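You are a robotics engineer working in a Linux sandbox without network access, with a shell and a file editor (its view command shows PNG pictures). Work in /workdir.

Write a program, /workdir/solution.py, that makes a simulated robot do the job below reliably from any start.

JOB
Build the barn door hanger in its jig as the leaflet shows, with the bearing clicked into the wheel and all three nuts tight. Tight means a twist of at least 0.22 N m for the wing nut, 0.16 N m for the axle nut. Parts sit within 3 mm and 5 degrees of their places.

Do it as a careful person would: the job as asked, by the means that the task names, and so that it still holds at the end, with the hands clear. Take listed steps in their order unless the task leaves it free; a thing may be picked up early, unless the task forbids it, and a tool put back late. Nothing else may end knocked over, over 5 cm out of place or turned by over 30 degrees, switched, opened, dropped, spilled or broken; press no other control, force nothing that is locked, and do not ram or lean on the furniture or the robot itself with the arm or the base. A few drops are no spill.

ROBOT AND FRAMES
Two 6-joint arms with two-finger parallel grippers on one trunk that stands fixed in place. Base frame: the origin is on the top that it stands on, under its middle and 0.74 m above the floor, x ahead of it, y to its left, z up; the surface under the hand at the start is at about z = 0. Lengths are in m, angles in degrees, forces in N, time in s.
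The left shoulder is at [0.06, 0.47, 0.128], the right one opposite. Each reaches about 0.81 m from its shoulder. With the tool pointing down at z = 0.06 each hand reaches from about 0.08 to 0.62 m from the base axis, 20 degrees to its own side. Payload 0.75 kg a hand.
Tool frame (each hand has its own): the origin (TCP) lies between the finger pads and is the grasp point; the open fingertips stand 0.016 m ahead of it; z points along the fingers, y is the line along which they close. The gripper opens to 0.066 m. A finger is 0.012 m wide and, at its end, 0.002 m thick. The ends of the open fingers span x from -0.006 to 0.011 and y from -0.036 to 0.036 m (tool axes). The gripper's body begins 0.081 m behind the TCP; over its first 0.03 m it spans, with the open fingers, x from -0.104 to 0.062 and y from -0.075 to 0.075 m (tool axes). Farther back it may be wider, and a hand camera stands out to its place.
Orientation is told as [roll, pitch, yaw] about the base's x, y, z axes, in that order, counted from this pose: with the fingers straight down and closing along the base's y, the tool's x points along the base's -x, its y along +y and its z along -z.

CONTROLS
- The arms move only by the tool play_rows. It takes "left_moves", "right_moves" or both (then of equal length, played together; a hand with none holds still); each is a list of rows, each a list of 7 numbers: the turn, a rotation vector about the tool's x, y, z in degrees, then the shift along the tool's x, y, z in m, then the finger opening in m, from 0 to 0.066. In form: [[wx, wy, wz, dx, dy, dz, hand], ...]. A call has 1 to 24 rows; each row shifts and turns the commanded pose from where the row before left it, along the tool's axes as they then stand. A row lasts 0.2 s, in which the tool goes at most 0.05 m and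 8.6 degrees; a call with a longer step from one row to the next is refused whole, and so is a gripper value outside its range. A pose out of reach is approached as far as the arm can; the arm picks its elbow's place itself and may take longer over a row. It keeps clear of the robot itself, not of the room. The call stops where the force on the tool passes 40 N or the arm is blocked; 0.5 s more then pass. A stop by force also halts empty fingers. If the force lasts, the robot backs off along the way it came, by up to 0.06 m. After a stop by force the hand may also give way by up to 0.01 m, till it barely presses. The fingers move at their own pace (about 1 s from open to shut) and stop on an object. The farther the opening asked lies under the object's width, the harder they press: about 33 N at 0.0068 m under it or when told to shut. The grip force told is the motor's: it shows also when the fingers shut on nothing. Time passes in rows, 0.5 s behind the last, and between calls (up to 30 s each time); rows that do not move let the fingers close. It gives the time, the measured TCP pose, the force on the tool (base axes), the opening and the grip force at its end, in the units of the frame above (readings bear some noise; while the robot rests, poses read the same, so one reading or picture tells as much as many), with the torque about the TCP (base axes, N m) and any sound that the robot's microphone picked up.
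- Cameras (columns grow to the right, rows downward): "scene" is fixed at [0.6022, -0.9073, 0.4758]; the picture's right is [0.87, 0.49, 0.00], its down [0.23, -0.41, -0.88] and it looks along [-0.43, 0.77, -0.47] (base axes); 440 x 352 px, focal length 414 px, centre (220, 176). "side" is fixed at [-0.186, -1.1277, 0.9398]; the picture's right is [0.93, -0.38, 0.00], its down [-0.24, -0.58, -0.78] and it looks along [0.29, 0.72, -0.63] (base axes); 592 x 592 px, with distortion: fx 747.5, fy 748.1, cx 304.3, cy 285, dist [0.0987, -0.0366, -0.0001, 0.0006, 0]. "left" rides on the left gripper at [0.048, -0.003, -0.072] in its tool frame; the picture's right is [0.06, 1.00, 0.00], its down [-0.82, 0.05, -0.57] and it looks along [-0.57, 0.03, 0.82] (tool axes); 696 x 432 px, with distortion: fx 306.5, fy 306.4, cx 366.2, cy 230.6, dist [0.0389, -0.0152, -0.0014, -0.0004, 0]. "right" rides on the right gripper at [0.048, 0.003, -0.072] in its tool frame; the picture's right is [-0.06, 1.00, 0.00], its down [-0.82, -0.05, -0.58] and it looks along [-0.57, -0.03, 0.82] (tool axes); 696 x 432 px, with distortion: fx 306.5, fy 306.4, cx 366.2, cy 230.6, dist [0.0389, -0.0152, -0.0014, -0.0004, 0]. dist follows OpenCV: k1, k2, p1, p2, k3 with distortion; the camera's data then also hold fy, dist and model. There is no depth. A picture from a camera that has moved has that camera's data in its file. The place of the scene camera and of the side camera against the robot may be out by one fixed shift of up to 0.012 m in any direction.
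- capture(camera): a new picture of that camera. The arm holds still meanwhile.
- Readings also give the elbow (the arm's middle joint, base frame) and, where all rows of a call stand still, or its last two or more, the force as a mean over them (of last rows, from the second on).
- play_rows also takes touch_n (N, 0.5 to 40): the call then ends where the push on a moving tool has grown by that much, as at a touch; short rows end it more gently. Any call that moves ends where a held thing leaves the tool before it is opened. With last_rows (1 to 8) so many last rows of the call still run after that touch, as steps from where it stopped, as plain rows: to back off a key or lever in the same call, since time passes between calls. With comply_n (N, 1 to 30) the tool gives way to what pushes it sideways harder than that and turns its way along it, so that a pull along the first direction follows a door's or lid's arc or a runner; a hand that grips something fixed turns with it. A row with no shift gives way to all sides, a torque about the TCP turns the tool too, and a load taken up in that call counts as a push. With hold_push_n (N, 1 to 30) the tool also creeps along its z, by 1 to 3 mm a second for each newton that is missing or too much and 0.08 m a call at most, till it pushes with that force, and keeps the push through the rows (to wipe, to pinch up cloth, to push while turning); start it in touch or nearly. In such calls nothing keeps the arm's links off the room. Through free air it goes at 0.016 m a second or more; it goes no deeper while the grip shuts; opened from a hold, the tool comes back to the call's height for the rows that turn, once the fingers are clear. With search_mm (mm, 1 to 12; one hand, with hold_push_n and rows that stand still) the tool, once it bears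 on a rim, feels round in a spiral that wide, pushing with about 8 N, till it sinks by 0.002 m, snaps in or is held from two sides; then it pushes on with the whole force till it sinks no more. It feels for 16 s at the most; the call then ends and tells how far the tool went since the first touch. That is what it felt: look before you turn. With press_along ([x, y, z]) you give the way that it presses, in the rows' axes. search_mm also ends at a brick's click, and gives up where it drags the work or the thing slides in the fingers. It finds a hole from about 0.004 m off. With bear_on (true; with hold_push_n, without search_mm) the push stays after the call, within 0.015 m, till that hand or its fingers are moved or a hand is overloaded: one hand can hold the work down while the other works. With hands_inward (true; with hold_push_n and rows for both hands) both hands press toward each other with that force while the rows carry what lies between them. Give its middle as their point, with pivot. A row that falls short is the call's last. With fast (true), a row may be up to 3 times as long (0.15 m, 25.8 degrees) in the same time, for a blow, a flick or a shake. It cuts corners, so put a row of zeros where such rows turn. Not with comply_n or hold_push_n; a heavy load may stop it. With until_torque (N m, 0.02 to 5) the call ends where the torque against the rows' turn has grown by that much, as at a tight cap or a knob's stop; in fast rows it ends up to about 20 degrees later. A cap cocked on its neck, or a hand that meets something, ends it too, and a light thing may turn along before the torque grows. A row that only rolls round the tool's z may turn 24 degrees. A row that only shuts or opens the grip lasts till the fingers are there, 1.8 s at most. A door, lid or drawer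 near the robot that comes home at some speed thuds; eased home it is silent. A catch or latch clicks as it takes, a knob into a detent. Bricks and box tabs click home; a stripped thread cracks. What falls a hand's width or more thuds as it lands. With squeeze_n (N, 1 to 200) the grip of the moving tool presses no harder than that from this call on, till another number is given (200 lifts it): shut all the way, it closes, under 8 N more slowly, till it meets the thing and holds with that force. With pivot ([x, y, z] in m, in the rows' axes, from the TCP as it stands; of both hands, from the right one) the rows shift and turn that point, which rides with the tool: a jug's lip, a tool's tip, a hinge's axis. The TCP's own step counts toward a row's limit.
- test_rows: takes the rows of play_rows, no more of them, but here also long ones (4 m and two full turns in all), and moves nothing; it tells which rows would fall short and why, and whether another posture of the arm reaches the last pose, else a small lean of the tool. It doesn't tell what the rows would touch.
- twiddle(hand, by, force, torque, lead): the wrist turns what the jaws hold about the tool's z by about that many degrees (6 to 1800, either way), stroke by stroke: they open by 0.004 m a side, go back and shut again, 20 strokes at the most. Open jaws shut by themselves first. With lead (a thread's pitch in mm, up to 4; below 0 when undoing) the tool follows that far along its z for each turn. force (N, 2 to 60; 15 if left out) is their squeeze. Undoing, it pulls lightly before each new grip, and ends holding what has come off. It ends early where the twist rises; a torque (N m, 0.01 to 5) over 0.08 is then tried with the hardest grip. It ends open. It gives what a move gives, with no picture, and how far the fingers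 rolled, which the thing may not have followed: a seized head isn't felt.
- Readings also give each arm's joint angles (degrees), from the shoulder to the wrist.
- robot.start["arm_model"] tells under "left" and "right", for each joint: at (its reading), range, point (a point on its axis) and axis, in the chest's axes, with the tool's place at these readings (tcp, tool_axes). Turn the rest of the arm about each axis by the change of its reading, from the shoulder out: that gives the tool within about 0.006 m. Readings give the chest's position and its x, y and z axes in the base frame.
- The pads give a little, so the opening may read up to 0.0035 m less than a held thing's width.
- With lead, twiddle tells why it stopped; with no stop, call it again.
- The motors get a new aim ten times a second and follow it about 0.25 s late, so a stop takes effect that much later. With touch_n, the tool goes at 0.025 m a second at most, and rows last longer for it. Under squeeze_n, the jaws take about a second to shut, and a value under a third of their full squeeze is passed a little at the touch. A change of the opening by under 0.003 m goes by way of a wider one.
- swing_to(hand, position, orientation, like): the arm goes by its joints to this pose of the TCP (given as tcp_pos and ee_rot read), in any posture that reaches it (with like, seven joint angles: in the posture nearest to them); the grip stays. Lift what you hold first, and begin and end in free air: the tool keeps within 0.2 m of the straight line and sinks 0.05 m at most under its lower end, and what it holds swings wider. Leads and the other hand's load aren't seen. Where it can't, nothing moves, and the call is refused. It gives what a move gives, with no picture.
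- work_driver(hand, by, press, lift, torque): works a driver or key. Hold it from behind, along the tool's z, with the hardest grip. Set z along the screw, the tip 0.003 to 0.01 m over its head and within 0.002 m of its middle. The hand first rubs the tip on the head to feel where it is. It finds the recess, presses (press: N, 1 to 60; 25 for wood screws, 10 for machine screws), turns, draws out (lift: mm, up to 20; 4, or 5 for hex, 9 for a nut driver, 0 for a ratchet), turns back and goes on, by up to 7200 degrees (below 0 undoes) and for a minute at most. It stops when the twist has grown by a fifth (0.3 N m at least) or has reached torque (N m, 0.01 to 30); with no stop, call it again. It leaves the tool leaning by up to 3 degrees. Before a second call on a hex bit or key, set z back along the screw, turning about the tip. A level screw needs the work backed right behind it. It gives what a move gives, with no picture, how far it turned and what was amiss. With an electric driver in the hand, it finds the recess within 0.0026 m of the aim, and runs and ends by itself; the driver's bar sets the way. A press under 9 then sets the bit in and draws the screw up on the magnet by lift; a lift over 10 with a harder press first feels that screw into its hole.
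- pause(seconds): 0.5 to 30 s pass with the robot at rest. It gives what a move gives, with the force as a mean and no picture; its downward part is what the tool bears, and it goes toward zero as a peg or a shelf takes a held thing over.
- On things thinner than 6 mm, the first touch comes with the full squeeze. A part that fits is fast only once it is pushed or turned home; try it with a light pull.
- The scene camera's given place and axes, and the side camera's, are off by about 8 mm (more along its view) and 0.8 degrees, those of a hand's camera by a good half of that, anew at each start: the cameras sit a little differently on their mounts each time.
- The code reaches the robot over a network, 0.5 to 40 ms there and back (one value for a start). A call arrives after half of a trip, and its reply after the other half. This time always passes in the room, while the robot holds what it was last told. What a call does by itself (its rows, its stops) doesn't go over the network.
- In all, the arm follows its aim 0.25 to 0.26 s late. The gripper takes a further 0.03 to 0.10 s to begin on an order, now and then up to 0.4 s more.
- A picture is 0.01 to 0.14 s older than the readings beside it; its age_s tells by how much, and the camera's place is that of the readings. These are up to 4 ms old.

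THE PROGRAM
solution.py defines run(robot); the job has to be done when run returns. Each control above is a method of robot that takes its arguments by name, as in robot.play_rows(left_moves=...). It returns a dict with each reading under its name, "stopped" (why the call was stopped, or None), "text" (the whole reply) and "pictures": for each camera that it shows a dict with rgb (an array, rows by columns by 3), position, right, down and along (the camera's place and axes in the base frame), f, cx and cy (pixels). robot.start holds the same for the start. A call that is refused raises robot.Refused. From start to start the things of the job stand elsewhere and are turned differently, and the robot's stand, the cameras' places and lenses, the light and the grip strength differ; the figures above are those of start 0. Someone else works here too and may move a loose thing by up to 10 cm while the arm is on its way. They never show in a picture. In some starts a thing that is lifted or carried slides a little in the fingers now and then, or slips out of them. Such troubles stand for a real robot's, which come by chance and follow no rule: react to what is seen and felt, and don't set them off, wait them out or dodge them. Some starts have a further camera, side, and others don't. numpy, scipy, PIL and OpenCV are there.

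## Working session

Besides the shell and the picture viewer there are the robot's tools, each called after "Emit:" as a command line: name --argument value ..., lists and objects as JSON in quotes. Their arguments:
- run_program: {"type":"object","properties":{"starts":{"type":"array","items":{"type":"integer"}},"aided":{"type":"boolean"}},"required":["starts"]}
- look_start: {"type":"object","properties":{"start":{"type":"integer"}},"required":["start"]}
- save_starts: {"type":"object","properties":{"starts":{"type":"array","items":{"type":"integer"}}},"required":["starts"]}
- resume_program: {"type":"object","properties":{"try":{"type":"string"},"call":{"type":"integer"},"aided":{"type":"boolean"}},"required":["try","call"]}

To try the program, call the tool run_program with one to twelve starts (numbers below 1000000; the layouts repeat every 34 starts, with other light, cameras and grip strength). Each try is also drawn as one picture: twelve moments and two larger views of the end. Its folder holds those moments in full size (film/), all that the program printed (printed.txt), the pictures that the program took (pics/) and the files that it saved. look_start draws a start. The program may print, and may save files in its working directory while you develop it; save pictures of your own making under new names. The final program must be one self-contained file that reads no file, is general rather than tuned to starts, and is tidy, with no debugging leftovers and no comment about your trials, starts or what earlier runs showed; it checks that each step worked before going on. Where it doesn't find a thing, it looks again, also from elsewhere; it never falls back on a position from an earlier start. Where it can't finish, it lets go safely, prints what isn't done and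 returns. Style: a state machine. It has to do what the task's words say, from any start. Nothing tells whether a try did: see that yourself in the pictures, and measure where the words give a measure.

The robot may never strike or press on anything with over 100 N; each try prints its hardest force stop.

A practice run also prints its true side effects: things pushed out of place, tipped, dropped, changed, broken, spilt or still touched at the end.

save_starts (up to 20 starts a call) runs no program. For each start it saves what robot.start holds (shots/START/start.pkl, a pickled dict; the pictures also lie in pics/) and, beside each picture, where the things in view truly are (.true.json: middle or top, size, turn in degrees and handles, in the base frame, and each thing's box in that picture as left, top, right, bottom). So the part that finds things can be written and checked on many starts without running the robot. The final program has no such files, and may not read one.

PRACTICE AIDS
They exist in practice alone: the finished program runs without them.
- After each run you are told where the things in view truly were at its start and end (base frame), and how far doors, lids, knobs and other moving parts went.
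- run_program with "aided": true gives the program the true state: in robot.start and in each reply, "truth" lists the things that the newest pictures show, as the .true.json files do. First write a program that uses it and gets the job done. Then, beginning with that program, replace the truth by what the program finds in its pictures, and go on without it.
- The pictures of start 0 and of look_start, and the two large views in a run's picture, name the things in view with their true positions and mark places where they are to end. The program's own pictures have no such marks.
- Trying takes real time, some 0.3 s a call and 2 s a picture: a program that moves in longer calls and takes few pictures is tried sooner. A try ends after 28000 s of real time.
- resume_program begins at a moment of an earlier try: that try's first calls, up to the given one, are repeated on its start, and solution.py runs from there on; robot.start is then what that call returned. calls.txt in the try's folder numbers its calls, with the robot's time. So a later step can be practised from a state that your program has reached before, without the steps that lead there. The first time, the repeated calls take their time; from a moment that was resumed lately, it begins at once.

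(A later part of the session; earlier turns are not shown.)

Emit:
run_program --starts '[107,109,110,111,112,120,124,126,127,130,133,134]'

```text
start 107: the program ran to its end; ended at 103 s after 92 calls; force stops 0; side effects: none; picture: runs/024_start107/film.png
truly, at the start (base frame, m): door stile middle [0.455, 0.282, 0.01], turned -82.0 degrees; spacer middle [0.109, -0.364, 0.005], turned -61.0 degrees; roller wheel middle [0.33, -0.079, 0.008], turned -41.0 degrees; washer middle [0.245, -0.375, 0.015], turned -90.0 degrees; wing nut middle [0.353, 0.171, 0.01], turned -81.0 degrees; wing nut middle [0.307, 0.15, 0.01], turned 70.0 degrees; ball bearing middle [0.118, -0.153, 0.005], turned 57.0 degrees; axle nut middle [0.345, -0.34, 0.007], turned -80.0 degrees; hanger strap middle [0.245, -0.049, 0.039], turned -90.0 degrees; leaflet middle [0.502, -0.402, 0.133], turned -92.0 degrees
truly, at the end (base frame, m): door stile middle [0.455, 0.282, 0.01], turned -82.0 degrees; spacer middle [0.109, -0.364, 0.005], turned -61.0 degrees; roller wheel middle [0.33, -0.079, 0.008], turned -41.0 degrees; washer middle [0.245, -0.375, 0.015], turned -90.0 degrees; wing nut middle [0.353, 0.171, 0.01], turned -81.0 degrees; wing nut middle [0.307, 0.15, 0.01], turned 70.0 degrees; ball bearing middle [0.118, -0.153, 0.005], turned 57.0 degrees; axle nut middle [0.345, -0.34, 0.007], turned -80.0 degrees; hanger strap middle [0.245, -0.049, 0.039], turned -90.0 degrees; leaflet middle [0.502, -0.402, 0.133], turned -92.0 degrees
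Traceback (most recent call last):
  File "solution.py", line 731, in round_sightings
    for look in (look for look in LOOKS if look.kind in kinds):
                ^^^^^^^^^^^^^^^^^^^^^^^^^^^^^^^^^^^^^^^^^^^^^^
  File "solution.py", line 731, in <genexpr>
    for look in (look for look in LOOKS if look.kind in kinds):
                                           ^^^^^^^^^
AttributeError: 'dict' object has no attribute 'kind'

start 109: the program ran to its end; ended at 444 s after 365 calls; force stops 0; side effects: none; picture: runs/024_start109/film.png
truly, at the start (base frame, m): door stile middle [0.109, 0.133, 0.01], turned -80.0 degrees; spacer middle [0.221, -0.409, 0.005], turned -62.0 degrees; roller wheel middle [0.389, -0.26, 0.008], turned -119.0 degrees; washer middle [0.369, -0.446, 0.015], turned -47.0 degrees; wing nut middle [0.245, -0.195, 0.01], turned -56.0 degrees; wing nut middle [-0.021, -0.205, 0.01], turned 128.0 degrees; ball bearing middle [0.456, -0.32, 0.005], turned -133.0 degrees; axle nut middle [0.305, -0.346, 0.007], turned 155.0 degrees; hanger strap middle [0.137, -0.215, 0.039], turned -45.0 degrees; leaflet middle [0.574, -0.182, 0.133], turned -54.0 degrees
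truly, at the end (base frame, m): door stile middle [0.109, 0.133, 0.01], turned -80.0 degrees; spacer middle [0.221, -0.409, 0.005], turned -62.0 degrees; roller wheel middle [0.389, -0.26, 0.008], turned -119.0 degrees; washer middle [0.369, -0.446, 0.015], turned -47.0 degrees; wing nut middle [0.245, -0.195, 0.01], turned -56.0 degrees; wing nut middle [-0.021, -0.205, 0.01], turned 128.0 degrees; ball bearing middle [0.456, -0.32, 0.005], turned -133.0 degrees; axle nut middle [0.305, -0.346, 0.007], turned 155.0 degrees
calibrate: the arm fell short of its goal
calibrate: the arm fell short of its goal
calibrate: the arm fell short of its goal
calibrate: the arm fell short of its goal
giving up at the door stile: too many tries to survey
not done: door stile, outer wing nut, inner wing nut, spacer, roller wheel, ball bearing, washer, axle nut

start 110: the program ran to its end; ended at 101 s after 92 calls; force stops 0; side effects: none; picture: runs/024_start110/film.png
truly, at the start (base frame, m): door stile middle [0.421, 0.004, 0.01], turned -46.0 degrees; spacer middle [0.104, -0.362, 0.005], turned -157.0 degrees; roller wheel middle [0.343, -0.173, 0.008], turned -49.0 degrees; washer middle [0.245, -0.425, 0.015], turned -90.0 degrees; wing nut middle [0.353, 0.255, 0.01], turned -164.0 degrees; wing nut middle [0.191, 0.304, 0.01], turned 58.0 degrees; ball bearing middle [0.198, -0.329, 0.005], turned 95.0 degrees; axle nut middle [0.317, -0.4, 0.007], turned 119.0 degrees; hanger strap middle [0.245, -0.099, 0.039], turned -90.0 degrees; leaflet middle [0.555, -0.402, 0.133], turned -104.0 degrees
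truly, at the end (base frame, m): door stile middle [0.421, 0.004, 0.01], turned -46.0 degrees; spacer middle [0.104, -0.362, 0.005], turned -157.0 degrees; roller wheel middle [0.343, -0.173, 0.008], turned -49.0 degrees; washer middle [0.245, -0.425, 0.015], turned -90.0 degrees; wing nut middle [0.353, 0.255, 0.01], turned -164.0 degrees; wing nut middle [0.191, 0.304, 0.01], turned 58.0 degrees; ball bearing middle [0.198, -0.329, 0.005], turned 95.0 degrees; axle nut middle [0.317, -0.4, 0.007], turned 119.0 degrees; hanger strap middle [0.245, -0.099, 0.039], turned -90.0 degrees; leaflet middle [0.555, -0.402, 0.133], turned -104.0 degrees
Traceback (most recent call last):
  File "solution.py", line 731, in round_sightings
    for look in (look for look in LOOKS if look.kind in kinds):
                ^^^^^^^^^^^^^^^^^^^^^^^^^^^^^^^^^^^^^^^^^^^^^^
  File "solution.py", line 731, in <genexpr>
    for look in (look for look in LOOKS if look.kind in kinds):
                                           ^^^^^^^^^
AttributeError: 'dict' object has no attribute 'kind'

start 111: the program ran to its end; ended at 100 s after 91 calls; force stops 0; side effects: none; picture: runs/024_start111/film.png
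truly, at the start (base frame, m): door stile middle [0.433, 0.059, 0.01], turned -57.0 degrees; spacer middle [0.191, -0.314, 0.005], turned 171.0 degrees; roller wheel middle [0.029, -0.279, 0.008], turned -172.0 degrees; washer middle [0.195, -0.425, 0.015], turned -90.0 degrees; wing nut middle [0.162, 0.213, 0.01], turned 175.0 degrees; wing nut middle [0.266, 0.3, 0.01], turned -170.0 degrees; ball bearing middle [0.318, -0.452, 0.005], turned 35.0 degrees; axle nut middle [0.279, -0.021, 0.007], turned 128.0 degrees; leaflet middle [0.52, -0.426, 0.133], turned -97.0 degrees; hanger strap middle [0.195, -0.099, 0.039], turned -90.0 degrees
truly, at the end (base frame, m): door stile middle [0.433, 0.059, 0.01], turned -57.0 degrees; spacer middle [0.191, -0.314, 0.005], turned 171.0 degrees; roller wheel middle [0.029, -0.279, 0.008], turned -172.0 degrees; washer middle [0.195, -0.425, 0.015], turned -90.0 degrees; wing nut middle [0.162, 0.213, 0.01], turned 175.0 degrees; wing nut middle [0.266, 0.3, 0.01], turned -170.0 degrees; ball bearing middle [0.318, -0.452, 0.005], turned 35.0 degrees; axle nut middle [0.279, -0.021, 0.007], turned 128.0 degrees; hanger strap middle [0.195, -0.099, 0.039], turned -90.0 degrees; leaflet middle [0.52, -0.426, 0.133], turned -97.0 degrees
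Traceback (most recent call last):
  File "solution.py", line 731, in round_sightings
    for look in (look for look in LOOKS if look.kind in kinds):
                ^^^^^^^^^^^^^^^^^^^^^^^^^^^^^^^^^^^^^^^^^^^^^^
  File "solution.py", line 731, in <genexpr>
    for look in (look for look in LOOKS if look.kind in kinds):
                                           ^^^^^^^^^
AttributeError: 'dict' object has no attribute 'kind'

start 112: the program ran to its end; ended at 107 s after 92 calls; force stops 0; side effects: none; picture: runs/024_start112/film.png
truly, at the start (base frame, m): door stile middle [0.331, 0.2, 0.01], turned 13.0 degrees; spacer middle [0.213, -0.065, 0.005], turned -137.0 degrees; roller wheel middle [0.245, -0.145, 0.008], turned -110.0 degrees; washer middle [0.145, -0.375, 0.015], turned -90.0 degrees; wing nut middle [0.273, -0.011, 0.01], turned -1.0 degrees; wing nut middle [0.109, 0.208, 0.01], turned -163.0 degrees; ball bearing middle [0.325, -0.165, 0.005], turned -82.0 degrees; axle nut middle [0.224, -0.28, 0.007], turned 27.0 degrees; leaflet middle [0.495, -0.403, 0.133], turned -100.0 degrees; hanger strap middle [0.145, -0.049, 0.039], turned -90.0 degrees
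truly, at the end (base frame, m): door stile middle [0.331, 0.2, 0.01], turned 13.0 degrees; spacer middle [0.213, -0.065, 0.005], turned -137.0 degrees; roller wheel middle [0.245, -0.145, 0.008], turned -110.0 degrees; washer middle [0.145, -0.375, 0.015], turned -90.0 degrees; wing nut middle [0.273, -0.011, 0.01], turned -1.0 degrees; wing nut middle [0.109, 0.208, 0.01], turned -163.0 degrees; ball bearing middle [0.325, -0.165, 0.005], turned -82.0 degrees; axle nut middle [0.224, -0.28, 0.007], turned 27.0 degrees; hanger strap middle [0.145, -0.049, 0.039], turned -90.0 degrees; leaflet middle [0.495, -0.403, 0.133], turned -100.0 degrees
Traceback (most recent call last):
  File "solution.py", line 731, in round_sightings
    for look in (look for look in LOOKS if look.kind in kinds):
                ^^^^^^^^^^^^^^^^^^^^^^^^^^^^^^^^^^^^^^^^^^^^^^
  File "solution.py", line 731, in <genexpr>
    for look in (look for look in LOOKS if look.kind in kinds):
                                           ^^^^^^^^^
AttributeError: 'dict' object has no attribute 'kind'

start 120: the program ran to its end; ended at 104 s after 92 calls; force stops 0; side effects: none; picture: runs/024_start120/film.png
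truly, at the start (base frame, m): door stile middle [0.414, 0.184, 0.01], turned -145.0 degrees; spacer middle [0.293, -0.377, 0.005], turned -94.0 degrees; roller wheel middle [0.379, -0.291, 0.008], turned 43.0 degrees; washer middle [0.245, -0.425, 0.015], turned -90.0 degrees; wing nut middle [0.306, 0.051, 0.01], turned 114.0 degrees; wing nut middle [0.05, 0.195, 0.01], turned -84.0 degrees; ball bearing middle [0.099, -0.207, 0.005], turned -79.0 degrees; axle nut middle [0.42, -0.112, 0.007], turned 1.0 degrees; hanger strap middle [0.245, -0.099, 0.039], turned -90.0 degrees; leaflet middle [0.598, -0.422, 0.133], turned -101.0 degrees
truly, at the end (base frame, m): door stile middle [0.414, 0.184, 0.01], turned -145.0 degrees; spacer middle [0.293, -0.377, 0.005], turned -94.0 degrees; roller wheel middle [0.379, -0.291, 0.008], turned 43.0 degrees; washer middle [0.245, -0.425, 0.015], turned -90.0 degrees; wing nut middle [0.306, 0.051, 0.01], turned 114.0 degrees; wing nut middle [0.05, 0.195, 0.01], turned -84.0 degrees; ball bearing middle [0.099, -0.207, 0.005], turned -79.0 degrees; axle nut middle [0.42, -0.112, 0.007], turned 1.0 degrees; hanger strap middle [0.245, -0.099, 0.039], turned -90.0 degrees; leaflet middle [0.598, -0.422, 0.133], turned -101.0 degrees
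Traceback (most recent call last):
  File "solution.py", line 731, in round_sightings
    for look in (look for look in LOOKS if look.kind in kinds):
                ^^^^^^^^^^^^^^^^^^^^^^^^^^^^^^^^^^^^^^^^^^^^^^
  File "solution.py", line 731, in <genexpr>
    for look in (look for look in LOOKS if look.kind in kinds):
                                           ^^^^^^^^^
AttributeError: 'dict' object has no attribute 'kind'

start 124: the program ran to its end; ended at 109 s after 94 calls; force stops 0; side effects: none; picture: runs/024_start124/film.png
truly, at the start (base frame, m): door stile middle [0.227, -0.121, 0.01], turned -48.0 degrees; spacer middle [0.389, -0.209, 0.005], turned -16.0 degrees; roller wheel middle [0.345, -0.264, 0.008], turned -44.0 degrees; washer middle [0.368, -0.445, 0.015], turned -45.0 degrees; wing nut middle [0.073, 0.151, 0.01], turned 29.0 degrees; wing nut middle [0.217, 0.073, 0.01], turned 76.0 degrees; ball bearing middle [0.272, -0.437, 0.005], turned -62.0 degrees; axle nut middle [0.525, -0.391, 0.007], turned 109.0 degrees; hanger strap middle [0.137, -0.215, 0.039], turned -45.0 degrees
truly, at the end (base frame, m): door stile middle [0.227, -0.121, 0.01], turned -48.0 degrees; spacer middle [0.389, -0.209, 0.005], turned -16.0 degrees; roller wheel middle [0.345, -0.264, 0.008], turned -44.0 degrees; washer middle [0.368, -0.445, 0.015], turned -45.0 degrees; wing nut middle [0.073, 0.151, 0.01], turned 29.0 degrees; wing nut middle [0.217, 0.073, 0.01], turned 76.0 degrees; ball bearing middle [0.272, -0.437, 0.005], turned -62.0 degrees; axle nut middle [0.525, -0.391, 0.007], turned 109.0 degrees; hanger strap middle [0.137, -0.215, 0.039], turned -45.0 degrees
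Traceback (most recent call last):
  File "solution.py", line 731, in round_sightings
    for look in (look for look in LOOKS if look.kind in kinds):
                ^^^^^^^^^^^^^^^^^^^^^^^^^^^^^^^^^^^^^^^^^^^^^^
  File "solution.py", line 731, in <genexpr>
    for look in (look for look in LOOKS if look.kind in kinds):
                                           ^^^^^^^^^
AttributeError: 'dict' object has no attribute 'kind'

start 126: the program ran to its end; ended at 102 s after 92 calls; force stops 0; side effects: none; picture: runs/024_start126/film.png
truly, at the start (base frame, m): door stile middle [0.15, 0.264, 0.01], turned 92.0 degrees; spacer middle [0.367, -0.457, 0.005], turned 65.0 degrees; roller wheel middle [0.05, -0.33, 0.008], turned 2.0 degrees; washer middle [0.187, -0.425, 0.015], turned -93.0 degrees; wing nut middle [0.305, -0.102, 0.01], turned -165.0 degrees; wing nut middle [0.241, 0.289, 0.01], turned -30.0 degrees; ball bearing middle [0.314, -0.153, 0.005], turned -27.0 degrees; axle nut middle [0.282, -0.484, 0.007], turned 99.0 degrees; hanger strap middle [0.195, -0.099, 0.039], turned -90.0 degrees; leaflet middle [0.53, -0.465, 0.133], turned -101.0 degrees
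truly, at the end (base frame, m): door stile middle [0.15, 0.264, 0.01], turned 92.0 degrees; spacer middle [0.367, -0.457, 0.005], turned 65.0 degrees; roller wheel middle [0.05, -0.33, 0.008], turned 2.0 degrees; washer middle [0.187, -0.425, 0.015], turned -93.0 degrees; wing nut middle [0.305, -0.102, 0.01], turned -165.0 degrees; wing nut middle [0.241, 0.289, 0.01], turned -30.0 degrees; ball bearing middle [0.314, -0.153, 0.005], turned -27.0 degrees; axle nut middle [0.282, -0.484, 0.007], turned 99.0 degrees; hanger strap middle [0.195, -0.099, 0.039], turned -90.0 degrees; leaflet middle [0.53, -0.465, 0.133], turned -101.0 degrees
Traceback (most recent call last):
  File "solution.py", line 731, in round_sightings
    for look in (look for look in LOOKS if look.kind in kinds):
                ^^^^^^^^^^^^^^^^^^^^^^^^^^^^^^^^^^^^^^^^^^^^^^
  File "solution.py", line 731, in <genexpr>
    for look in (look for look in LOOKS if look.kind in kinds):
                                           ^^^^^^^^^
AttributeError: 'dict' object has no attribute 'kind'

start 127: the program ran to its end; ended at 103 s after 92 calls; force stops 0; side effects: none; picture: runs/024_start127/film.png
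truly, at the start (base frame, m): door stile middle [0.322, 0.086, 0.01], turned -85.0 degrees; spacer middle [0.312, -0.061, 0.005], turned 161.0 degrees; roller wheel middle [0.418, 0.033, 0.008], turned 8.0 degrees; washer middle [0.195, -0.425, 0.015], turned -90.0 degrees; wing nut middle [0.293, 0.319, 0.01], turned 29.0 degrees; wing nut middle [0.165, 0.189, 0.01], turned 22.0 degrees; ball bearing middle [0.296, -0.254, 0.005], turned -106.0 degrees; axle nut middle [0.285, -0.351, 0.007], turned 15.0 degrees; hanger strap middle [0.195, -0.099, 0.039], turned -90.0 degrees; leaflet middle [0.541, -0.448, 0.133], turned -102.0 degrees
truly, at the end (base frame, m): door stile middle [0.322, 0.086, 0.01], turned -85.0 degrees; spacer middle [0.312, -0.061, 0.005], turned 161.0 degrees; roller wheel middle [0.418, 0.033, 0.008], turned 8.0 degrees; washer middle [0.195, -0.425, 0.015], turned -90.0 degrees; wing nut middle [0.293, 0.319, 0.01], turned 29.0 degrees; wing nut middle [0.165, 0.189, 0.01], turned 22.0 degrees; ball bearing middle [0.296, -0.254, 0.005], turned -106.0 degrees; axle nut middle [0.285, -0.351, 0.007], turned 15.0 degrees; hanger strap middle [0.195, -0.099, 0.039], turned -90.0 degrees; leaflet middle [0.541, -0.448, 0.133], turned -102.0 degrees
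Traceback (most recent call last):
  File "solution.py", line 731, in round_sightings
    for look in (look for look in LOOKS if look.kind in kinds):
                ^^^^^^^^^^^^^^^^^^^^^^^^^^^^^^^^^^^^^^^^^^^^^^
  File "solution.py", line 731, in <genexpr>
    for look in (look for look in LOOKS if look.kind in kinds):
                                           ^^^^^^^^^
AttributeError: 'dict' object has no attribute 'kind'

start 130: the program ran to its end; ended at 107 s after 93 calls; force stops 0; side effects: none; picture: runs/024_start130/film.png
truly, at the start (base frame, m): door stile middle [0.296, 0.059, 0.01], turned -66.0 degrees; spacer middle [0.079, -0.225, 0.005], turned 34.0 degrees; roller wheel middle [0.24, -0.269, 0.008], turned -24.0 degrees; washer middle [0.138, -0.377, 0.015], turned -95.0 degrees; wing nut middle [0.273, 0.328, 0.01], turned 35.0 degrees; wing nut middle [0.251, 0.236, 0.01], turned 167.0 degrees; ball bearing middle [0.283, -0.103, 0.005], turned -15.0 degrees; axle nut middle [0.302, -0.362, 0.007], turned 113.0 degrees; hanger strap middle [0.145, -0.049, 0.039], turned -90.0 degrees; leaflet middle [0.486, -0.405, 0.133], turned -103.0 degrees
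truly, at the end (base frame, m): door stile middle [0.296, 0.059, 0.01], turned -66.0 degrees; spacer middle [0.079, -0.225, 0.005], turned 34.0 degrees; roller wheel middle [0.24, -0.269, 0.008], turned -24.0 degrees; washer middle [0.138, -0.377, 0.015], turned -95.0 degrees; wing nut middle [0.273, 0.328, 0.01], turned 35.0 degrees; wing nut middle [0.251, 0.236, 0.01], turned 167.0 degrees; ball bearing middle [0.283, -0.103, 0.005], turned -15.0 degrees; axle nut middle [0.302, -0.362, 0.007], turned 113.0 degrees; hanger strap middle [0.145, -0.049, 0.039], turned -90.0 degrees; leaflet middle [0.486, -0.405, 0.133], turned -103.0 degrees
Traceback (most recent call last):
  File "solution.py", line 731, in round_sightings
    for look in (look for look in LOOKS if look.kind in kinds):
                ^^^^^^^^^^^^^^^^^^^^^^^^^^^^^^^^^^^^^^^^^^^^^^
  File "solution.py", line 731, in <genexpr>
    for look in (look for look in LOOKS if look.kind in kinds):
                                           ^^^^^^^^^
AttributeError: 'dict' object has no attribute 'kind'

start 133: the program ran to its end; ended at 104 s after 92 calls; force stops 0; side effects: none; picture: runs/024_start133/film.png
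truly, at the start (base frame, m): door stile middle [0.355, 0.122, 0.01], turned 21.0 degrees; spacer middle [0.29, -0.23, 0.005], turned 128.0 degrees; roller wheel middle [0.293, -0.137, 0.008], turned 125.0 degrees; washer middle [0.195, -0.425, 0.015], turned -90.0 degrees; wing nut middle [0.195, 0.227, 0.01], turned -89.0 degrees; wing nut middle [0.175, 0.086, 0.01], turned -77.0 degrees; ball bearing middle [0.124, -0.274, 0.005], turned -172.0 degrees; axle nut middle [0.283, -0.518, 0.007], turned 35.0 degrees; hanger strap middle [0.195, -0.099, 0.039], turned -90.0 degrees; leaflet middle [0.514, -0.418, 0.133], turned -94.0 degrees
truly, at the end (base frame, m): door stile middle [0.355, 0.122, 0.01], turned 21.0 degrees; spacer middle [0.29, -0.23, 0.005], turned 128.0 degrees; roller wheel middle [0.293, -0.137, 0.008], turned 125.0 degrees; washer middle [0.195, -0.425, 0.015], turned -90.0 degrees; wing nut middle [0.195, 0.227, 0.01], turned -89.0 degrees; wing nut middle [0.175, 0.086, 0.01], turned -77.0 degrees; ball bearing middle [0.124, -0.274, 0.005], turned -172.0 degrees; axle nut middle [0.283, -0.518, 0.007], turned 35.0 degrees; hanger strap middle [0.195, -0.099, 0.039], turned -90.0 degrees; leaflet middle [0.514, -0.418, 0.133], turned -94.0 degrees
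Traceback (most recent call last):
  File "solution.py", line 731, in round_sightings
    for look in (look for look in LOOKS if look.kind in kinds):
                ^^^^^^^^^^^^^^^^^^^^^^^^^^^^^^^^^^^^^^^^^^^^^^
  File "solution.py", line 731, in <genexpr>
    for look in (look for look in LOOKS if look.kind in kinds):
                                           ^^^^^^^^^
AttributeError: 'dict' object has no attribute 'kind'

start 134: the program ran to its end; ended at 105 s after 92 calls; force stops 0; side effects: none; picture: runs/024_start134/film.png
truly, at the start (base frame, m): door stile middle [0.456, -0.009, 0.01], turned 159.0 degrees; spacer middle [0.144, -0.087, 0.005], turned 50.0 degrees; roller wheel middle [0.171, -0.266, 0.008], turned -58.0 degrees; washer middle [0.245, -0.375, 0.015], turned -90.0 degrees; wing nut middle [0.36, 0.096, 0.01], turned 80.0 degrees; wing nut middle [0.353, 0.171, 0.01], turned -15.0 degrees; ball bearing middle [0.39, -0.178, 0.005], turned 74.0 degrees; axle nut middle [0.203, -0.474, 0.007], turned 105.0 degrees; leaflet middle [0.591, -0.402, 0.133], turned -100.0 degrees; hanger strap middle [0.245, -0.049, 0.039], turned -90.0 degrees
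truly, at the end (base frame, m): door stile middle [0.456, -0.009, 0.01], turned 159.0 degrees; spacer middle [0.144, -0.087, 0.005], turned 50.0 degrees; roller wheel middle [0.171, -0.266, 0.008], turned -58.0 degrees; washer middle [0.245, -0.375, 0.015], turned -90.0 degrees; wing nut middle [0.36, 0.096, 0.01], turned 80.0 degrees; wing nut middle [0.353, 0.171, 0.01], turned -15.0 degrees; ball bearing middle [0.39, -0.178, 0.005], turned 74.0 degrees; axle nut middle [0.203, -0.474, 0.007], turned 105.0 degrees; hanger strap middle [0.245, -0.049, 0.039], turned -90.0 degrees; leaflet middle [0.591, -0.402, 0.133], turned -100.0 degrees
Traceback (most recent call last):
  File "solution.py", line 731, in round_sightings
    for look in (look for look in LOOKS if look.kind in kinds):
                ^^^^^^^^^^^^^^^^^^^^^^^^^^^^^^^^^^^^^^^^^^^^^^
  File "solution.py", line 731, in <genexpr>
    for look in (look for look in LOOKS if look.kind in kinds):
                                           ^^^^^^^^^
AttributeError: 'dict' object has no attribute 'kind'
```

```bash
cd /workdir && ls src dev && wc -l src/* && cat dev/build.py dev/h.py dev/g.py
```

```text
dev:
a.txt
aid.py
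base0.py
base1.py
build.py
crops.pkl
ctl1.py
ctl2.py
ctl3.py
data.py
dims.py
e1.py
e2.py
e3.py
ed.py
fake.py
fing.pkl
fing0.py
fing1.py
g.py
h.py
jig.pkl
jig1.py
kin1.py
kin2.py
lay.py
lay2.py
lg.sh
m.png
m1.png
mont.py
off.py
sm.sh
sol.py
t0.py
t1.py
t10.py
t11.py
t12.py
t2.py
t3.py
t4.py
t5.py
t6.py
t7.py
t8.py
t9.py
t_cal.py
t_pole.py
t_st.py
t_z.py
tile.py
vis0.py
x.py

src:
00_head.py
10_geometry.py
20_vision.py
30_things.py
40_finding.py
50_arm.py
60_room.py
70_job.py
   18 src/00_head.py
  120 src/10_geometry.py
  177 src/20_vision.py
  248 src/30_things.py
  247 src/40_finding.py
  246 src/50_arm.py
  245 src/60_room.py
  486 src/70_job.py
 1787 total
"""build.py [extra files...] : joins src/*.py (+ extras from dev/) into solution.py ; also writes dev/sol.py (src only)"""
import glob,sys
S='\n\n\n'.join(open(f).read().strip('\n') for f in sorted(glob.glob('/workdir/src/*.py')))+'\n'
open('/workdir/dev/sol.py','w').write(S)
if sys.argv[1:]!=['lib']:
    open('/workdir/solution.py','w').write(S+''.join('\n\n'+open('/workdir/dev/'+f).read() for f in sys.argv[1:]))
import pickle,os,sys,time,traceback
np.set_printoptions(precision=2,suppress=True,linewidth=200)
LOGF=open('log.txt','a',buffering=1)
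N=[0];TRUTH={};PICS=[];MOVES=[]
def note(*a): print(N[0],'#',*[f'{x:.4g}' if isinstance(x,float) else x for x in a],file=LOGF)
def mm(T): return np.r_[T[:3,3]*1e3]
def st(T): return to_step(T)*np.r_[[1e3]*3,[1/DEG]*3]
class Spy:
    def __init__(s,r):
        s.r=r;s.start=r.start;s.Refused=r.Refused;s.see(r.start)
    def __getstate__(s): return {}
    def __setstate__(s,d): pass
    def see(s,R):
        T={}
        for t in R.get('truth') or []: T.setdefault(t['name'],[]).append(t)
        TRUTH.update(T)
    def __getattr__(s,name):
        if name.startswith('_'): raise AttributeError(name)
        def call(**k):
            N[0]+=1
            R=getattr(s.r,name)(**k)
            f=sys._getframe(1);W=[]
            while f and f.f_code.co_name not in('run','main','w'): W.append(f.f_code.co_name);f=f.f_back
            W='<'.join([w for w in W if w not in('play','follow','play_through')][:3])
            h=k.get('hand') or k.get('camera') or ('left' if 'left_moves' in k else 'right')
            if name=='capture':
                s.see(R);p=dict(R['pictures'][h]);p.pop('rgb');PICS.append((N[0],h,p,s.__dict__.get('last')));return R
            ex={a:b for a,b in R.items() if not a.startswith(('left_','right_','chest','text','truth','clock','pictures','stops so','stopped in')) and 'allow' not in a and b}
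            ex={a:str(b).replace('the force on the tool changed by as much as was asked; the commanded pose now lies on the row\'s line, as far along as the tool got','TOUCH') for a,b in ex.items()}
            o={a:b for a,b in k.items() if not a.endswith('moves') and a!='hand'}
            if 'clock' in R:
                s.last={a:b for a,b in R.items() if a not in('text','truth','pictures')}
                MOVES.append((N[0],name,k,s.last,R['stopped']))
                g=lambda n:np.array(R[f'{h}_{n}']);j=lambda v,p:' '.join(f'{x:.{p}f}' for x in v)
                print(N[0],f"{R['clock']:.0f}s",h[0],W,name if name!='play_rows' else len(k[h+'_moves']),'|',j(g('tcp_pos')*1e3,1),'|',j(g('ee_rot'),1),'|F',j(g('contact_force'),0),'|T %.2f'%g('wrist_torque')[2],'|g %.1f %.0f'%(g('opening')*1e3,g('finger_force')),o or '',ex or '',file=LOGF)
            else: print(N[0],W,name,R['text'][:200].replace('\n',' '),file=LOGF)
            return R
        return call
def show(v,*items,tag=''):
    sc=2;im=cv2.resize(v.rgb[...,::-1],None,fx=sc,fy=sc,interpolation=cv2.INTER_CUBIC)
    for f in items:
        for u,s,k in zip(v.project(carry(f.pose,f.outline[:,:3])),f.shown,f.found):
            if s: cv2.circle(im,tuple(int(x) for x in ((u+.5)*sc-.5)*16),14,(0,255,0) if k else (0,0,255),-1,shift=4)
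    os.makedirs('ov',exist_ok=True);cv2.imwrite(f'ov/{N[0]:04d}{tag}.jpg',im)
def true_pose(name,i=0):
    t=TRUTH[name][i];return shift(*t['centre'][:2],t['foot_top_z'][0])@spin(t['yaw']*DEG)
def tell(*names):
    for n in names:
        for t in TRUTH.get(n,[]): note('TRUE',n,t['centre'],t['foot_top_z'],'yaw',t['yaw'],'tilt',t['tilt'])
def save(job,tag):
    os.makedirs('ck',exist_ok=True);pickle.dump((job,TRUTH),open(f'ck/{N[0]}.pkl','wb'));note('CHECKPOINT',tag)
def restore(robot,run,n):
    job,T=pickle.load(open(f'/workdir/runs/{run}/ck/{n}.pkl','rb'));TRUTH.update(T);N[0]=n;job.robot=robot
    for a in job.arms: a.robot=robot
    return job
START=int(os.getcwd().split('start')[-1].split('_')[0]) if 'start' in os.getcwd() else -1
def kind_named(n): return [k for k in KINDS if k.name==n][0]
Kind.__reduce__=lambda k:(kind_named,(k.name,))
def run(robot):
    sys.modules.setdefault(__name__,type(sys)(__name__)).__dict__.update(globals())
    try: main(Spy(robot))
    except Exception: traceback.print_exc(file=LOGF);traceback.print_exc(limit=-2)
    finally: pickle.dump(PICS,open('pics.pkl','wb'));pickle.dump(MOVES,open('moves.pkl','wb'))
# hooks round the real Job: logging, overlays, checkpoints, resume
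LOOKS=[];JOB=[None];CUR=[None,[],0];STATE=['']
def flush():
    if CUR[0] is not None and CUR[1]:
        n=N[0];N[0]=CUR[2];show(CUR[0],*CUR[1][-3:]);N[0]=n
    CUR[0]=None;CUR[1]=[]
_look=Arm.look
def look(self):
    flush();v=_look(self);j=JOB[0];CUR[:]=[v,[],N[0]]
    LOOKS.append(dict(n=N[0],side=self.side,state=STATE[0],step=len(j.done),pose=v.pose,tool=self.pose,told=self.told,joints=v.joints,errors=self.errors,mount=self.mount,opening=self.opening,jig=j.room.jig,hold=j.hold,part=j.part and j.part.pose,truth=dict(TRUTH),bench=self.bench))
    return v
Arm.look=look
_fit=fit
def fit(view,outline,pose,*a,**k):
    f=_fit(view,outline,pose,*a,**k);w=sys._getframe(1).f_code.co_name
    if w=='fit_jig' and a[-1]!=(5,3,2,2) or w=='fit_mount': return f
    if view is CUR[0]:
        CUR[1].append(f)
    if view is CUR[0] or w=='fit_jig': note('fit',w,'sup %.2f n %d'%(f.support,f.shown.sum()),st(inv(pose)@f.pose))
    return f
def true_jig():
    J=true_pose('hanger strap');J[2,3]=0;return J
def hook(name):
    m=getattr(Job,name)
    def w(self,*a):
        if sys._getframe(1).f_code.co_name=='run':
            STATE[0]=name;vs=self.views;self.views=vs if name in('calibrate',) else []
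            for v in vs: v.blurred=(None,None)
            os.makedirs('ck',exist_ok=True);f=f'ck/{N[0]}.pkl'
            if not os.path.exists(f): pickle.dump((self,TRUTH,name),open(f,'wb'))
            self.views=vs
            note('STATE',name.upper(),self.step.name if len(self.done)<8 else '', 'cpu %.0f'%time.process_time())
        try: r=m(self,*a)
        except Exception as e: note('EXC',repr(e));raise
        if name in('choose','aim') and self.plan and len(self.done)<8: note('plan',self.plan.arm.side,'cost %.2f'%self.plan.cost,self.plan.arm.polar(self.plan.pose)/[DEG,MM,MM,DEG,DEG,DEG],'stroke %.0f'%(self.plan.stroke/DEG))
        if name=='calibrate' and self.calibration:
            note('cal',self.calibration.solve(),*[a.errors/np.r_[[DEG]*8,MM] for a in self.arms])
            if 'hanger strap' in TRUTH: note('gauge',st(inv(true_jig())@self.room.jig))
        if name=='take_stock' or name=='search': note('parts',*[f'{p.kind.name}{np.round(mm(p.pose))}' for p in self.room.parts])
        if name in('grasp','aim') and self.hold is not None: note('hold',mm(self.hold),'under %.1f'%(self.underside()*1e3),'yaw %.1f'%(yaw_of(self.hold)/DEG))
        if name=='insert': note('under %.1f'%(self.underside()*1e3),'off',mm(self.arm.pose@self.hold)-mm(self.place))
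        if name=='check' and self.part: note('height %.1f'%mm(self.part.pose)[2])
        if name in('check','grasp') and self.part: tell(self.part.kind.name)
        return r
    setattr(Job,name,w)
for s_ in State:
    if s_ is not State.DONE: hook(s_.name.lower())
def step_no(i): return STEPS[i]
Step.__reduce__=lambda k:(step_no,(STEPS.index(k),))
def main(robot):
    try:
        if robot.start['clock']>0:
            r,n=open('/workdir/dev/resume.txt').read().split()[:2];job,T,name=pickle.load(open(f'/workdir/runs/{r}/ck/{n}.pkl','rb'));TRUTH.update(T);N[0]=int(n);job.robot=robot
            for a in job.arms: a.robot=robot
            JOB[0]=job;globals().get('experiment',lambda j,s:j.run(s))(job,State[name.upper()])
        else:
            JOB[0]=Job(robot);JOB[0].run()
    finally: flush();pickle.dump(LOOKS,open('looks.pkl','wb'))
```

```bash
cd /workdir && cat src/00_head* src/10_geometry* src/20_vision*
```

```text
"""Builds the barn door hanger in its jig with two arms and their hand cameras.

Order of the leaflet: stile, two wing nuts, spacer, wheel, bearing, washer, axle nut.
Poses are 4 x 4 matrices, lengths are in metres and angles in radians.
"""
from collections import Counter
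from dataclasses import dataclass
from enum import Enum, auto
from itertools import product

import cv2
import numpy as np
from numpy.linalg import inv, norm
from scipy.spatial.transform import Rotation

MM = 0.001
DEG = np.pi / 180
TURN = 2 * np.pi
# ---------------------------------------------------------------- geometry

def rot_y(angle):
    c, s = np.cos(angle), np.sin(angle)
    return np.array([[c, 0, s], [0, 1, 0], [-s, 0, c]])


def rot_z(angle):
    c, s = np.cos(angle), np.sin(angle)
    return np.array([[c, -s, 0], [s, c, 0], [0, 0, 1]])


def make_pose(position, rotation=None):
    pose = np.eye(4)
    pose[:3, 3] = position
    if rotation is not None:
        pose[:3, :3] = rotation
    return pose


def shift(x=0.0, y=0.0, z=0.0):
    return make_pose([x, y, z])


def spin(angle):
    return make_pose(0, rot_z(angle))


def pitch(angle):
    return make_pose(0, rot_y(angle))


def from_step(step):
    """Pose for six numbers: a shift and a rotation vector."""
    return make_pose(step[:3], cv2.Rodrigues(np.array(step[3:], float))[0])


def to_step(pose):
    return np.r_[pose[:3, 3], Rotation.from_matrix(pose[:3, :3]).as_rotvec()]


def carry(pose, points):
    return np.asarray(points) @ pose[:3, :3].T + pose[:3, 3]


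def yaw_of(pose):
    return np.arctan2(pose[1, 0], pose[0, 0])


def lean_of(pose):
    """Angle between the pose's z axis and the vertical, up or down."""
    return np.arccos(min(1.0, abs(pose[2, 2])))


def levelled(pose, z):
    """The pose stood upright at a given height."""
    return shift(*pose[:2, 3], z) @ spin(yaw_of(pose))


def wrap(angle, period=2 * np.pi):
    return (angle + period / 2) % period - period / 2


def apart(a, b):
    """Level distance between two poses."""
    return norm(a[:2, 3] - b[:2, 3])


def gap_to_box(pose, half, points):
    """Level distance of points from a rectangle round a pose; negative inside it."""
    beyond = abs(carry(inv(pose), points)[..., :2]) - half
    return norm(np.maximum(beyond, 0), axis=-1) + np.minimum(beyond.max(-1), 0)


def gap_to_rod(start, end, points):
    along = np.subtract(end, start)
    share = np.clip((points - start) @ along / (along @ along), 0, 1)
    return norm(points - start - share[..., None] * along, axis=-1)


def lattice(*axes):
    return np.stack(np.meshgrid(*axes, indexing="ij"), -1).reshape(-1, len(axes))


def span(half, step):
    count = int(round(half / step))
    return np.arange(-count, count + 1) * step


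# -------------------------------------------------------------- kinematics

FINGERS_DOWN = make_pose(0, np.diag([-1.0, 1.0, -1.0]))
UPPER_ARM = np.array([0.05955, 0.0, 0.3])
FOREARM = 0.3
HAND = 0.1997
FINGERTIP = 0.016
JOINT_LOW = np.array([-170, -100, 27, -80, 15, -168]) * DEG
JOINT_HIGH = np.array([170, 67, 172, 80, 121, 168]) * DEG


def forward(shoulder, joints):
    turn = rot_z(joints[0]) @ rot_y(joints[1])
    point = shoulder + turn @ UPPER_ARM
    turn = turn @ rot_y(joints[2])
    point = point + turn[:, 2] * FOREARM
    turn = turn @ rot_z(joints[3]) @ rot_y(joints[4]) @ rot_z(joints[5])
    return make_pose(point + turn[:, 2] * HAND, turn)


def inverse(shoulder, pose):
    """Elbow-up joint angles for a tool pose; beyond its reach the arm comes out straight."""
    wrist = pose[:3, 3] - pose[:3, 2] * HAND - shoulder
    upper, crook = norm(UPPER_ARM), np.arctan2(UPPER_ARM[0], UPPER_ARM[2])
    bend = np.arccos(np.clip((wrist @ wrist - upper**2 - FOREARM**2) / (2 * upper * FOREARM), -1, 1))
    waist = np.arctan2(wrist[1], wrist[0])
    lift = (np.arctan2(norm(wrist[:2]), wrist[2])
            - np.arctan2(FOREARM * np.sin(bend), upper + FOREARM * np.cos(bend)))
    rest = (rot_z(waist) @ rot_y(lift + bend)).T @ pose[:3, :3]
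    return np.array([waist, lift - crook, bend + crook, np.arctan2(rest[1, 2], rest[0, 2]),
                     np.arccos(np.clip(rest[2, 2], -1, 1)), np.arctan2(rest[2, 1], -rest[2, 0])])
# ------------------------------------------------------ pictures and edges

def camera_pose(picture):
    along = np.array(picture["along"]) / norm(picture["along"])
    down = np.cross(along, picture["right"])
    down /= norm(down)
    return make_pose(picture["position"], np.c_[np.cross(down, along), down, along])


class View:
    """A picture, the pose of its camera, and a mask of the pixels that nothing hides."""

    def __init__(self, picture, pose):
        self.rgb = np.asarray(picture["rgb"], np.uint8)
        self.pose = pose
        self.arm = self.joints = self.tints = None
        self.focal = np.array([picture["f"], picture.get("fy", picture["f"])])
        self.centre = np.array([picture["cx"], picture["cy"]]) - 0.5
        self.distortion = np.array(picture.get("dist", np.zeros(5)), float)
        self.free = np.zeros(self.rgb.shape[:2], np.uint8)
        self.free[3:-3, 3:-3] = 1
        self.blurred = (None, None)

    def smooth(self, sigma=0.6):
        if self.blurred[0] != sigma:
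            self.blurred = (sigma, cv2.GaussianBlur(self.rgb.astype(np.float32), (0, 0), sigma))
        return self.blurred[1]

    def project(self, points):
        """Pixels of points; those behind the camera land far outside the picture."""
        local = carry(inv(self.pose), points)
        depth = np.maximum(local[..., 2], 1e-4)
        x, y = local[..., 0] / depth, local[..., 1] / depth
        k1, k2, p1, p2 = self.distortion[:4]
        square = np.minimum(x * x + y * y, 2.5)
        gain = 1 + k1 * square + k2 * square**2
        near = square < 2.5
        bent = [x * gain + near * (2 * p1 * x * y + p2 * (square + 2 * x * x)),
                y * gain + near * (2 * p2 * x * y + p1 * (square + 2 * y * y))]
        return np.clip(np.stack(bent, -1) * self.focal + self.centre, -9000, 9000)

    def shows(self, pixels):
        return lookup(self.free, pixels, cv2.INTER_NEAREST) > 0

    def hide(self, pixels, margin=5):
        """Takes a polygon, and a margin round it, out of the free pixels."""
        polygon = [np.int32(np.round(pixels))]
        cv2.fillPoly(self.free, polygon, 0)
        cv2.polylines(self.free, polygon, True, 0, 2 * margin + 1)

    def hide_solid(self, points):
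        ahead = carry(inv(self.pose), points)[:, 2] > 0.01
        if ahead.sum() > 2:
            self.hide(cv2.convexHull(np.float32(self.project(points[ahead])))[:, 0])

    def plan(self, pose, half_x, half_y, step, image):
        """An image of this view laid onto a pose's x-y plane (rows along y), and which cells of it are in view."""
        x, y = np.meshgrid(span(half_x, step), span(half_y, step))
        pixels = self.project(carry(pose, np.stack([x, y, 0 * x], -1)))
        return lookup(image, pixels), self.shows(pixels)

    def behind(self, point, z):
        """Where the line of sight through a point meets a height."""
        ray = point - self.pose[:3, 3]
        return point + ray * (z - point[2]) / ray[2]

    def pixel_size(self, point):
        return norm(point - self.pose[:3, 3]) / self.focal[0]


def lookup(image, pixels, mode=cv2.INTER_LINEAR):
    shape = pixels.shape[:-1]
    grid = np.float32(pixels).reshape(-1, shape[-1], 2)
    values = cv2.remap(image, grid, None, mode, borderMode=cv2.BORDER_REPLICATE)
    return values.reshape(shape + image.shape[2:])


# An outline is an array with a row for each edge point: its place, the edge's direction (clockwise
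# from above), its polarity (1: brighter outside, -1: darker outside, 0: either) and its weight.

def line(start, end, count, polarity=0, weight=1.0):
    start, end = np.array(start, float), np.array(end, float)
    places = start + (np.arange(count)[:, None] + 0.8) / (count + 0.6) * (end - start)
    return np.c_[places, np.tile(np.r_[(end - start) / norm(end - start), polarity, weight], (count, 1))]


def circle(radius, z, x=0.0, count=28, polarity=0, weight=1.0):
    angle = np.arange(count) * 2 * np.pi / count
    c, s, one = np.cos(angle), np.sin(angle), np.ones(count)
    return np.c_[x + radius * c, radius * s, z * one, s, -c, 0 * one, polarity * one, weight * one]


def rectangle(half_x, half_y, z, polarity=0, weight=1.0):
    corners = [[half_x, half_y, z], [half_x, -half_y, z], [-half_x, -half_y, z], [-half_x, half_y, z]]
    return np.vstack([line(corners[i], corners[(i + 1) % 4], count, polarity, weight)
                      for i, count in enumerate((12, 40, 12, 40))])


def trace(view, outline, pose):
    """Pixels of an outline at a pose, and their outward normals in the picture."""
    pixels = view.project(carry(pose, outline[:, :3]))
    along = view.project(carry(pose, outline[:, :3] + 1e-5 * outline[:, 3:6])) - pixels
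    along /= norm(along, axis=1, keepdims=True) + 1e-12
    return pixels, np.c_[along[:, 1], -along[:, 0]]


def contrast(change, polarity):
    """Strength of a change of colour across an edge; nil where it goes the wrong way."""
    return np.where(polarity == 0, np.sqrt((change**2).mean(-1)), np.maximum(change.mean(-1) * polarity, 0))


def nearest_edges(image, pixels, normals, polarity, reach):
    """Offset along each normal, and strength, of the clearest edge within reach."""
    offsets = span(reach + 1, 0.5)
    probes = pixels[:, None] + offsets[:, None] * normals[:, None]
    beside = (normals[:, ::-1] * [1, -1])[:, None]
    profile = sum(lookup(image, probes + k * beside) for k in (-1, 0, 1)) / 3
    slope = contrast((profile[:, 4:] - profile[:, :-4]) / 2, polarity[:, None])
    offsets = offsets[2:-2]
    peak = np.clip((slope * np.exp(-0.5 * (offsets / reach)**2)).argmax(1), 1, len(offsets) - 2)
    before, top, after = (slope[np.arange(len(peak)), peak + k] for k in (-1, 0, 1))
    fine = np.clip(0.5 * (before - after) / np.minimum(before - 2 * top + after, -1e-6), -1, 1)
    return offsets[peak] + 0.5 * fine, np.where((top >= before) & (top >= after), top, 0)


def match(view, outline, pose, shifts, blur=0.8):
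    """How well the outline lies on edges of the picture, for each shift in its own axes."""
    image = view.smooth(blur)
    _, normals = trace(view, outline, pose)
    scores = []
    for some in np.array_split(shifts, 1 + len(shifts) // 2000):
        pixels = view.project(carry(pose, outline[:, :3] + some[:, None]))
        change = lookup(image, pixels + 1.2 * blur * normals) - lookup(image, pixels - 1.2 * blur * normals)
        scores.append((np.sqrt(contrast(change, outline[:, 6])) * view.shows(pixels)) @ outline[:, 7])
    return np.concatenate(scores) / outline[:, 7].sum()


@dataclass
class Fit:
    outline: np.ndarray
    pose: np.ndarray
    information: np.ndarray     # of a step in the pose's own axes
    shown: np.ndarray           # which points of the outline are in view
    found: np.ndarray           # which of them lie on an edge

    @property
    def support(self):
        return self.found.sum() / max(self.shown.sum(), 12)


def fit(view, outline, pose, doubt, reaches=(5, 3, 2)):
    """Draws an outline onto the picture's edges; doubt is how far off the pose may be, by axis."""
    image = view.smooth()
    places, prior, step = outline[:, :3], 1 / np.square(doubt), np.zeros(6)
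    for reach in reaches:
        pixels, normals = trace(view, outline, pose @ from_step(step))
        offsets, strength = nearest_edges(image, pixels, normals, outline[:, 6], reach)
        aims = pixels + offsets[:, None] * normals
        shown = view.shows(pixels)
        trust = outline[:, 7] * shown * (strength > 1.3) * np.minimum(strength / 15, 1)

        def miss(trial):
            return ((view.project(carry(pose @ from_step(trial), places)) - aims) * normals).sum(1)

        for _ in range(4):
            error = miss(step)
            slope = np.array([miss(step + d) - error for d in np.eye(6) * 1e-6]).T / 1e-6
            weight = trust / (1 + (4 * error / reach)**2) / 0.5**2
            information = slope.T @ (slope * weight[:, None])
            step = step - np.linalg.solve(information + np.diag(prior), slope.T @ (weight * error) + prior * step)
    tolerance = max(0.8, 0.4 * MM / view.pixel_size(carry(pose, places.mean(0))))
    return Fit(outline, pose @ from_step(step), information, shown, (trust > 0) & (abs(miss(step)) < tolerance))


def doubt(level, height, lean, turn):
    """Doubt about a pose, given in millimetres and degrees."""
    return np.array([level * MM, level * MM, height * MM, lean * DEG, lean * DEG, turn * DEG])
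```

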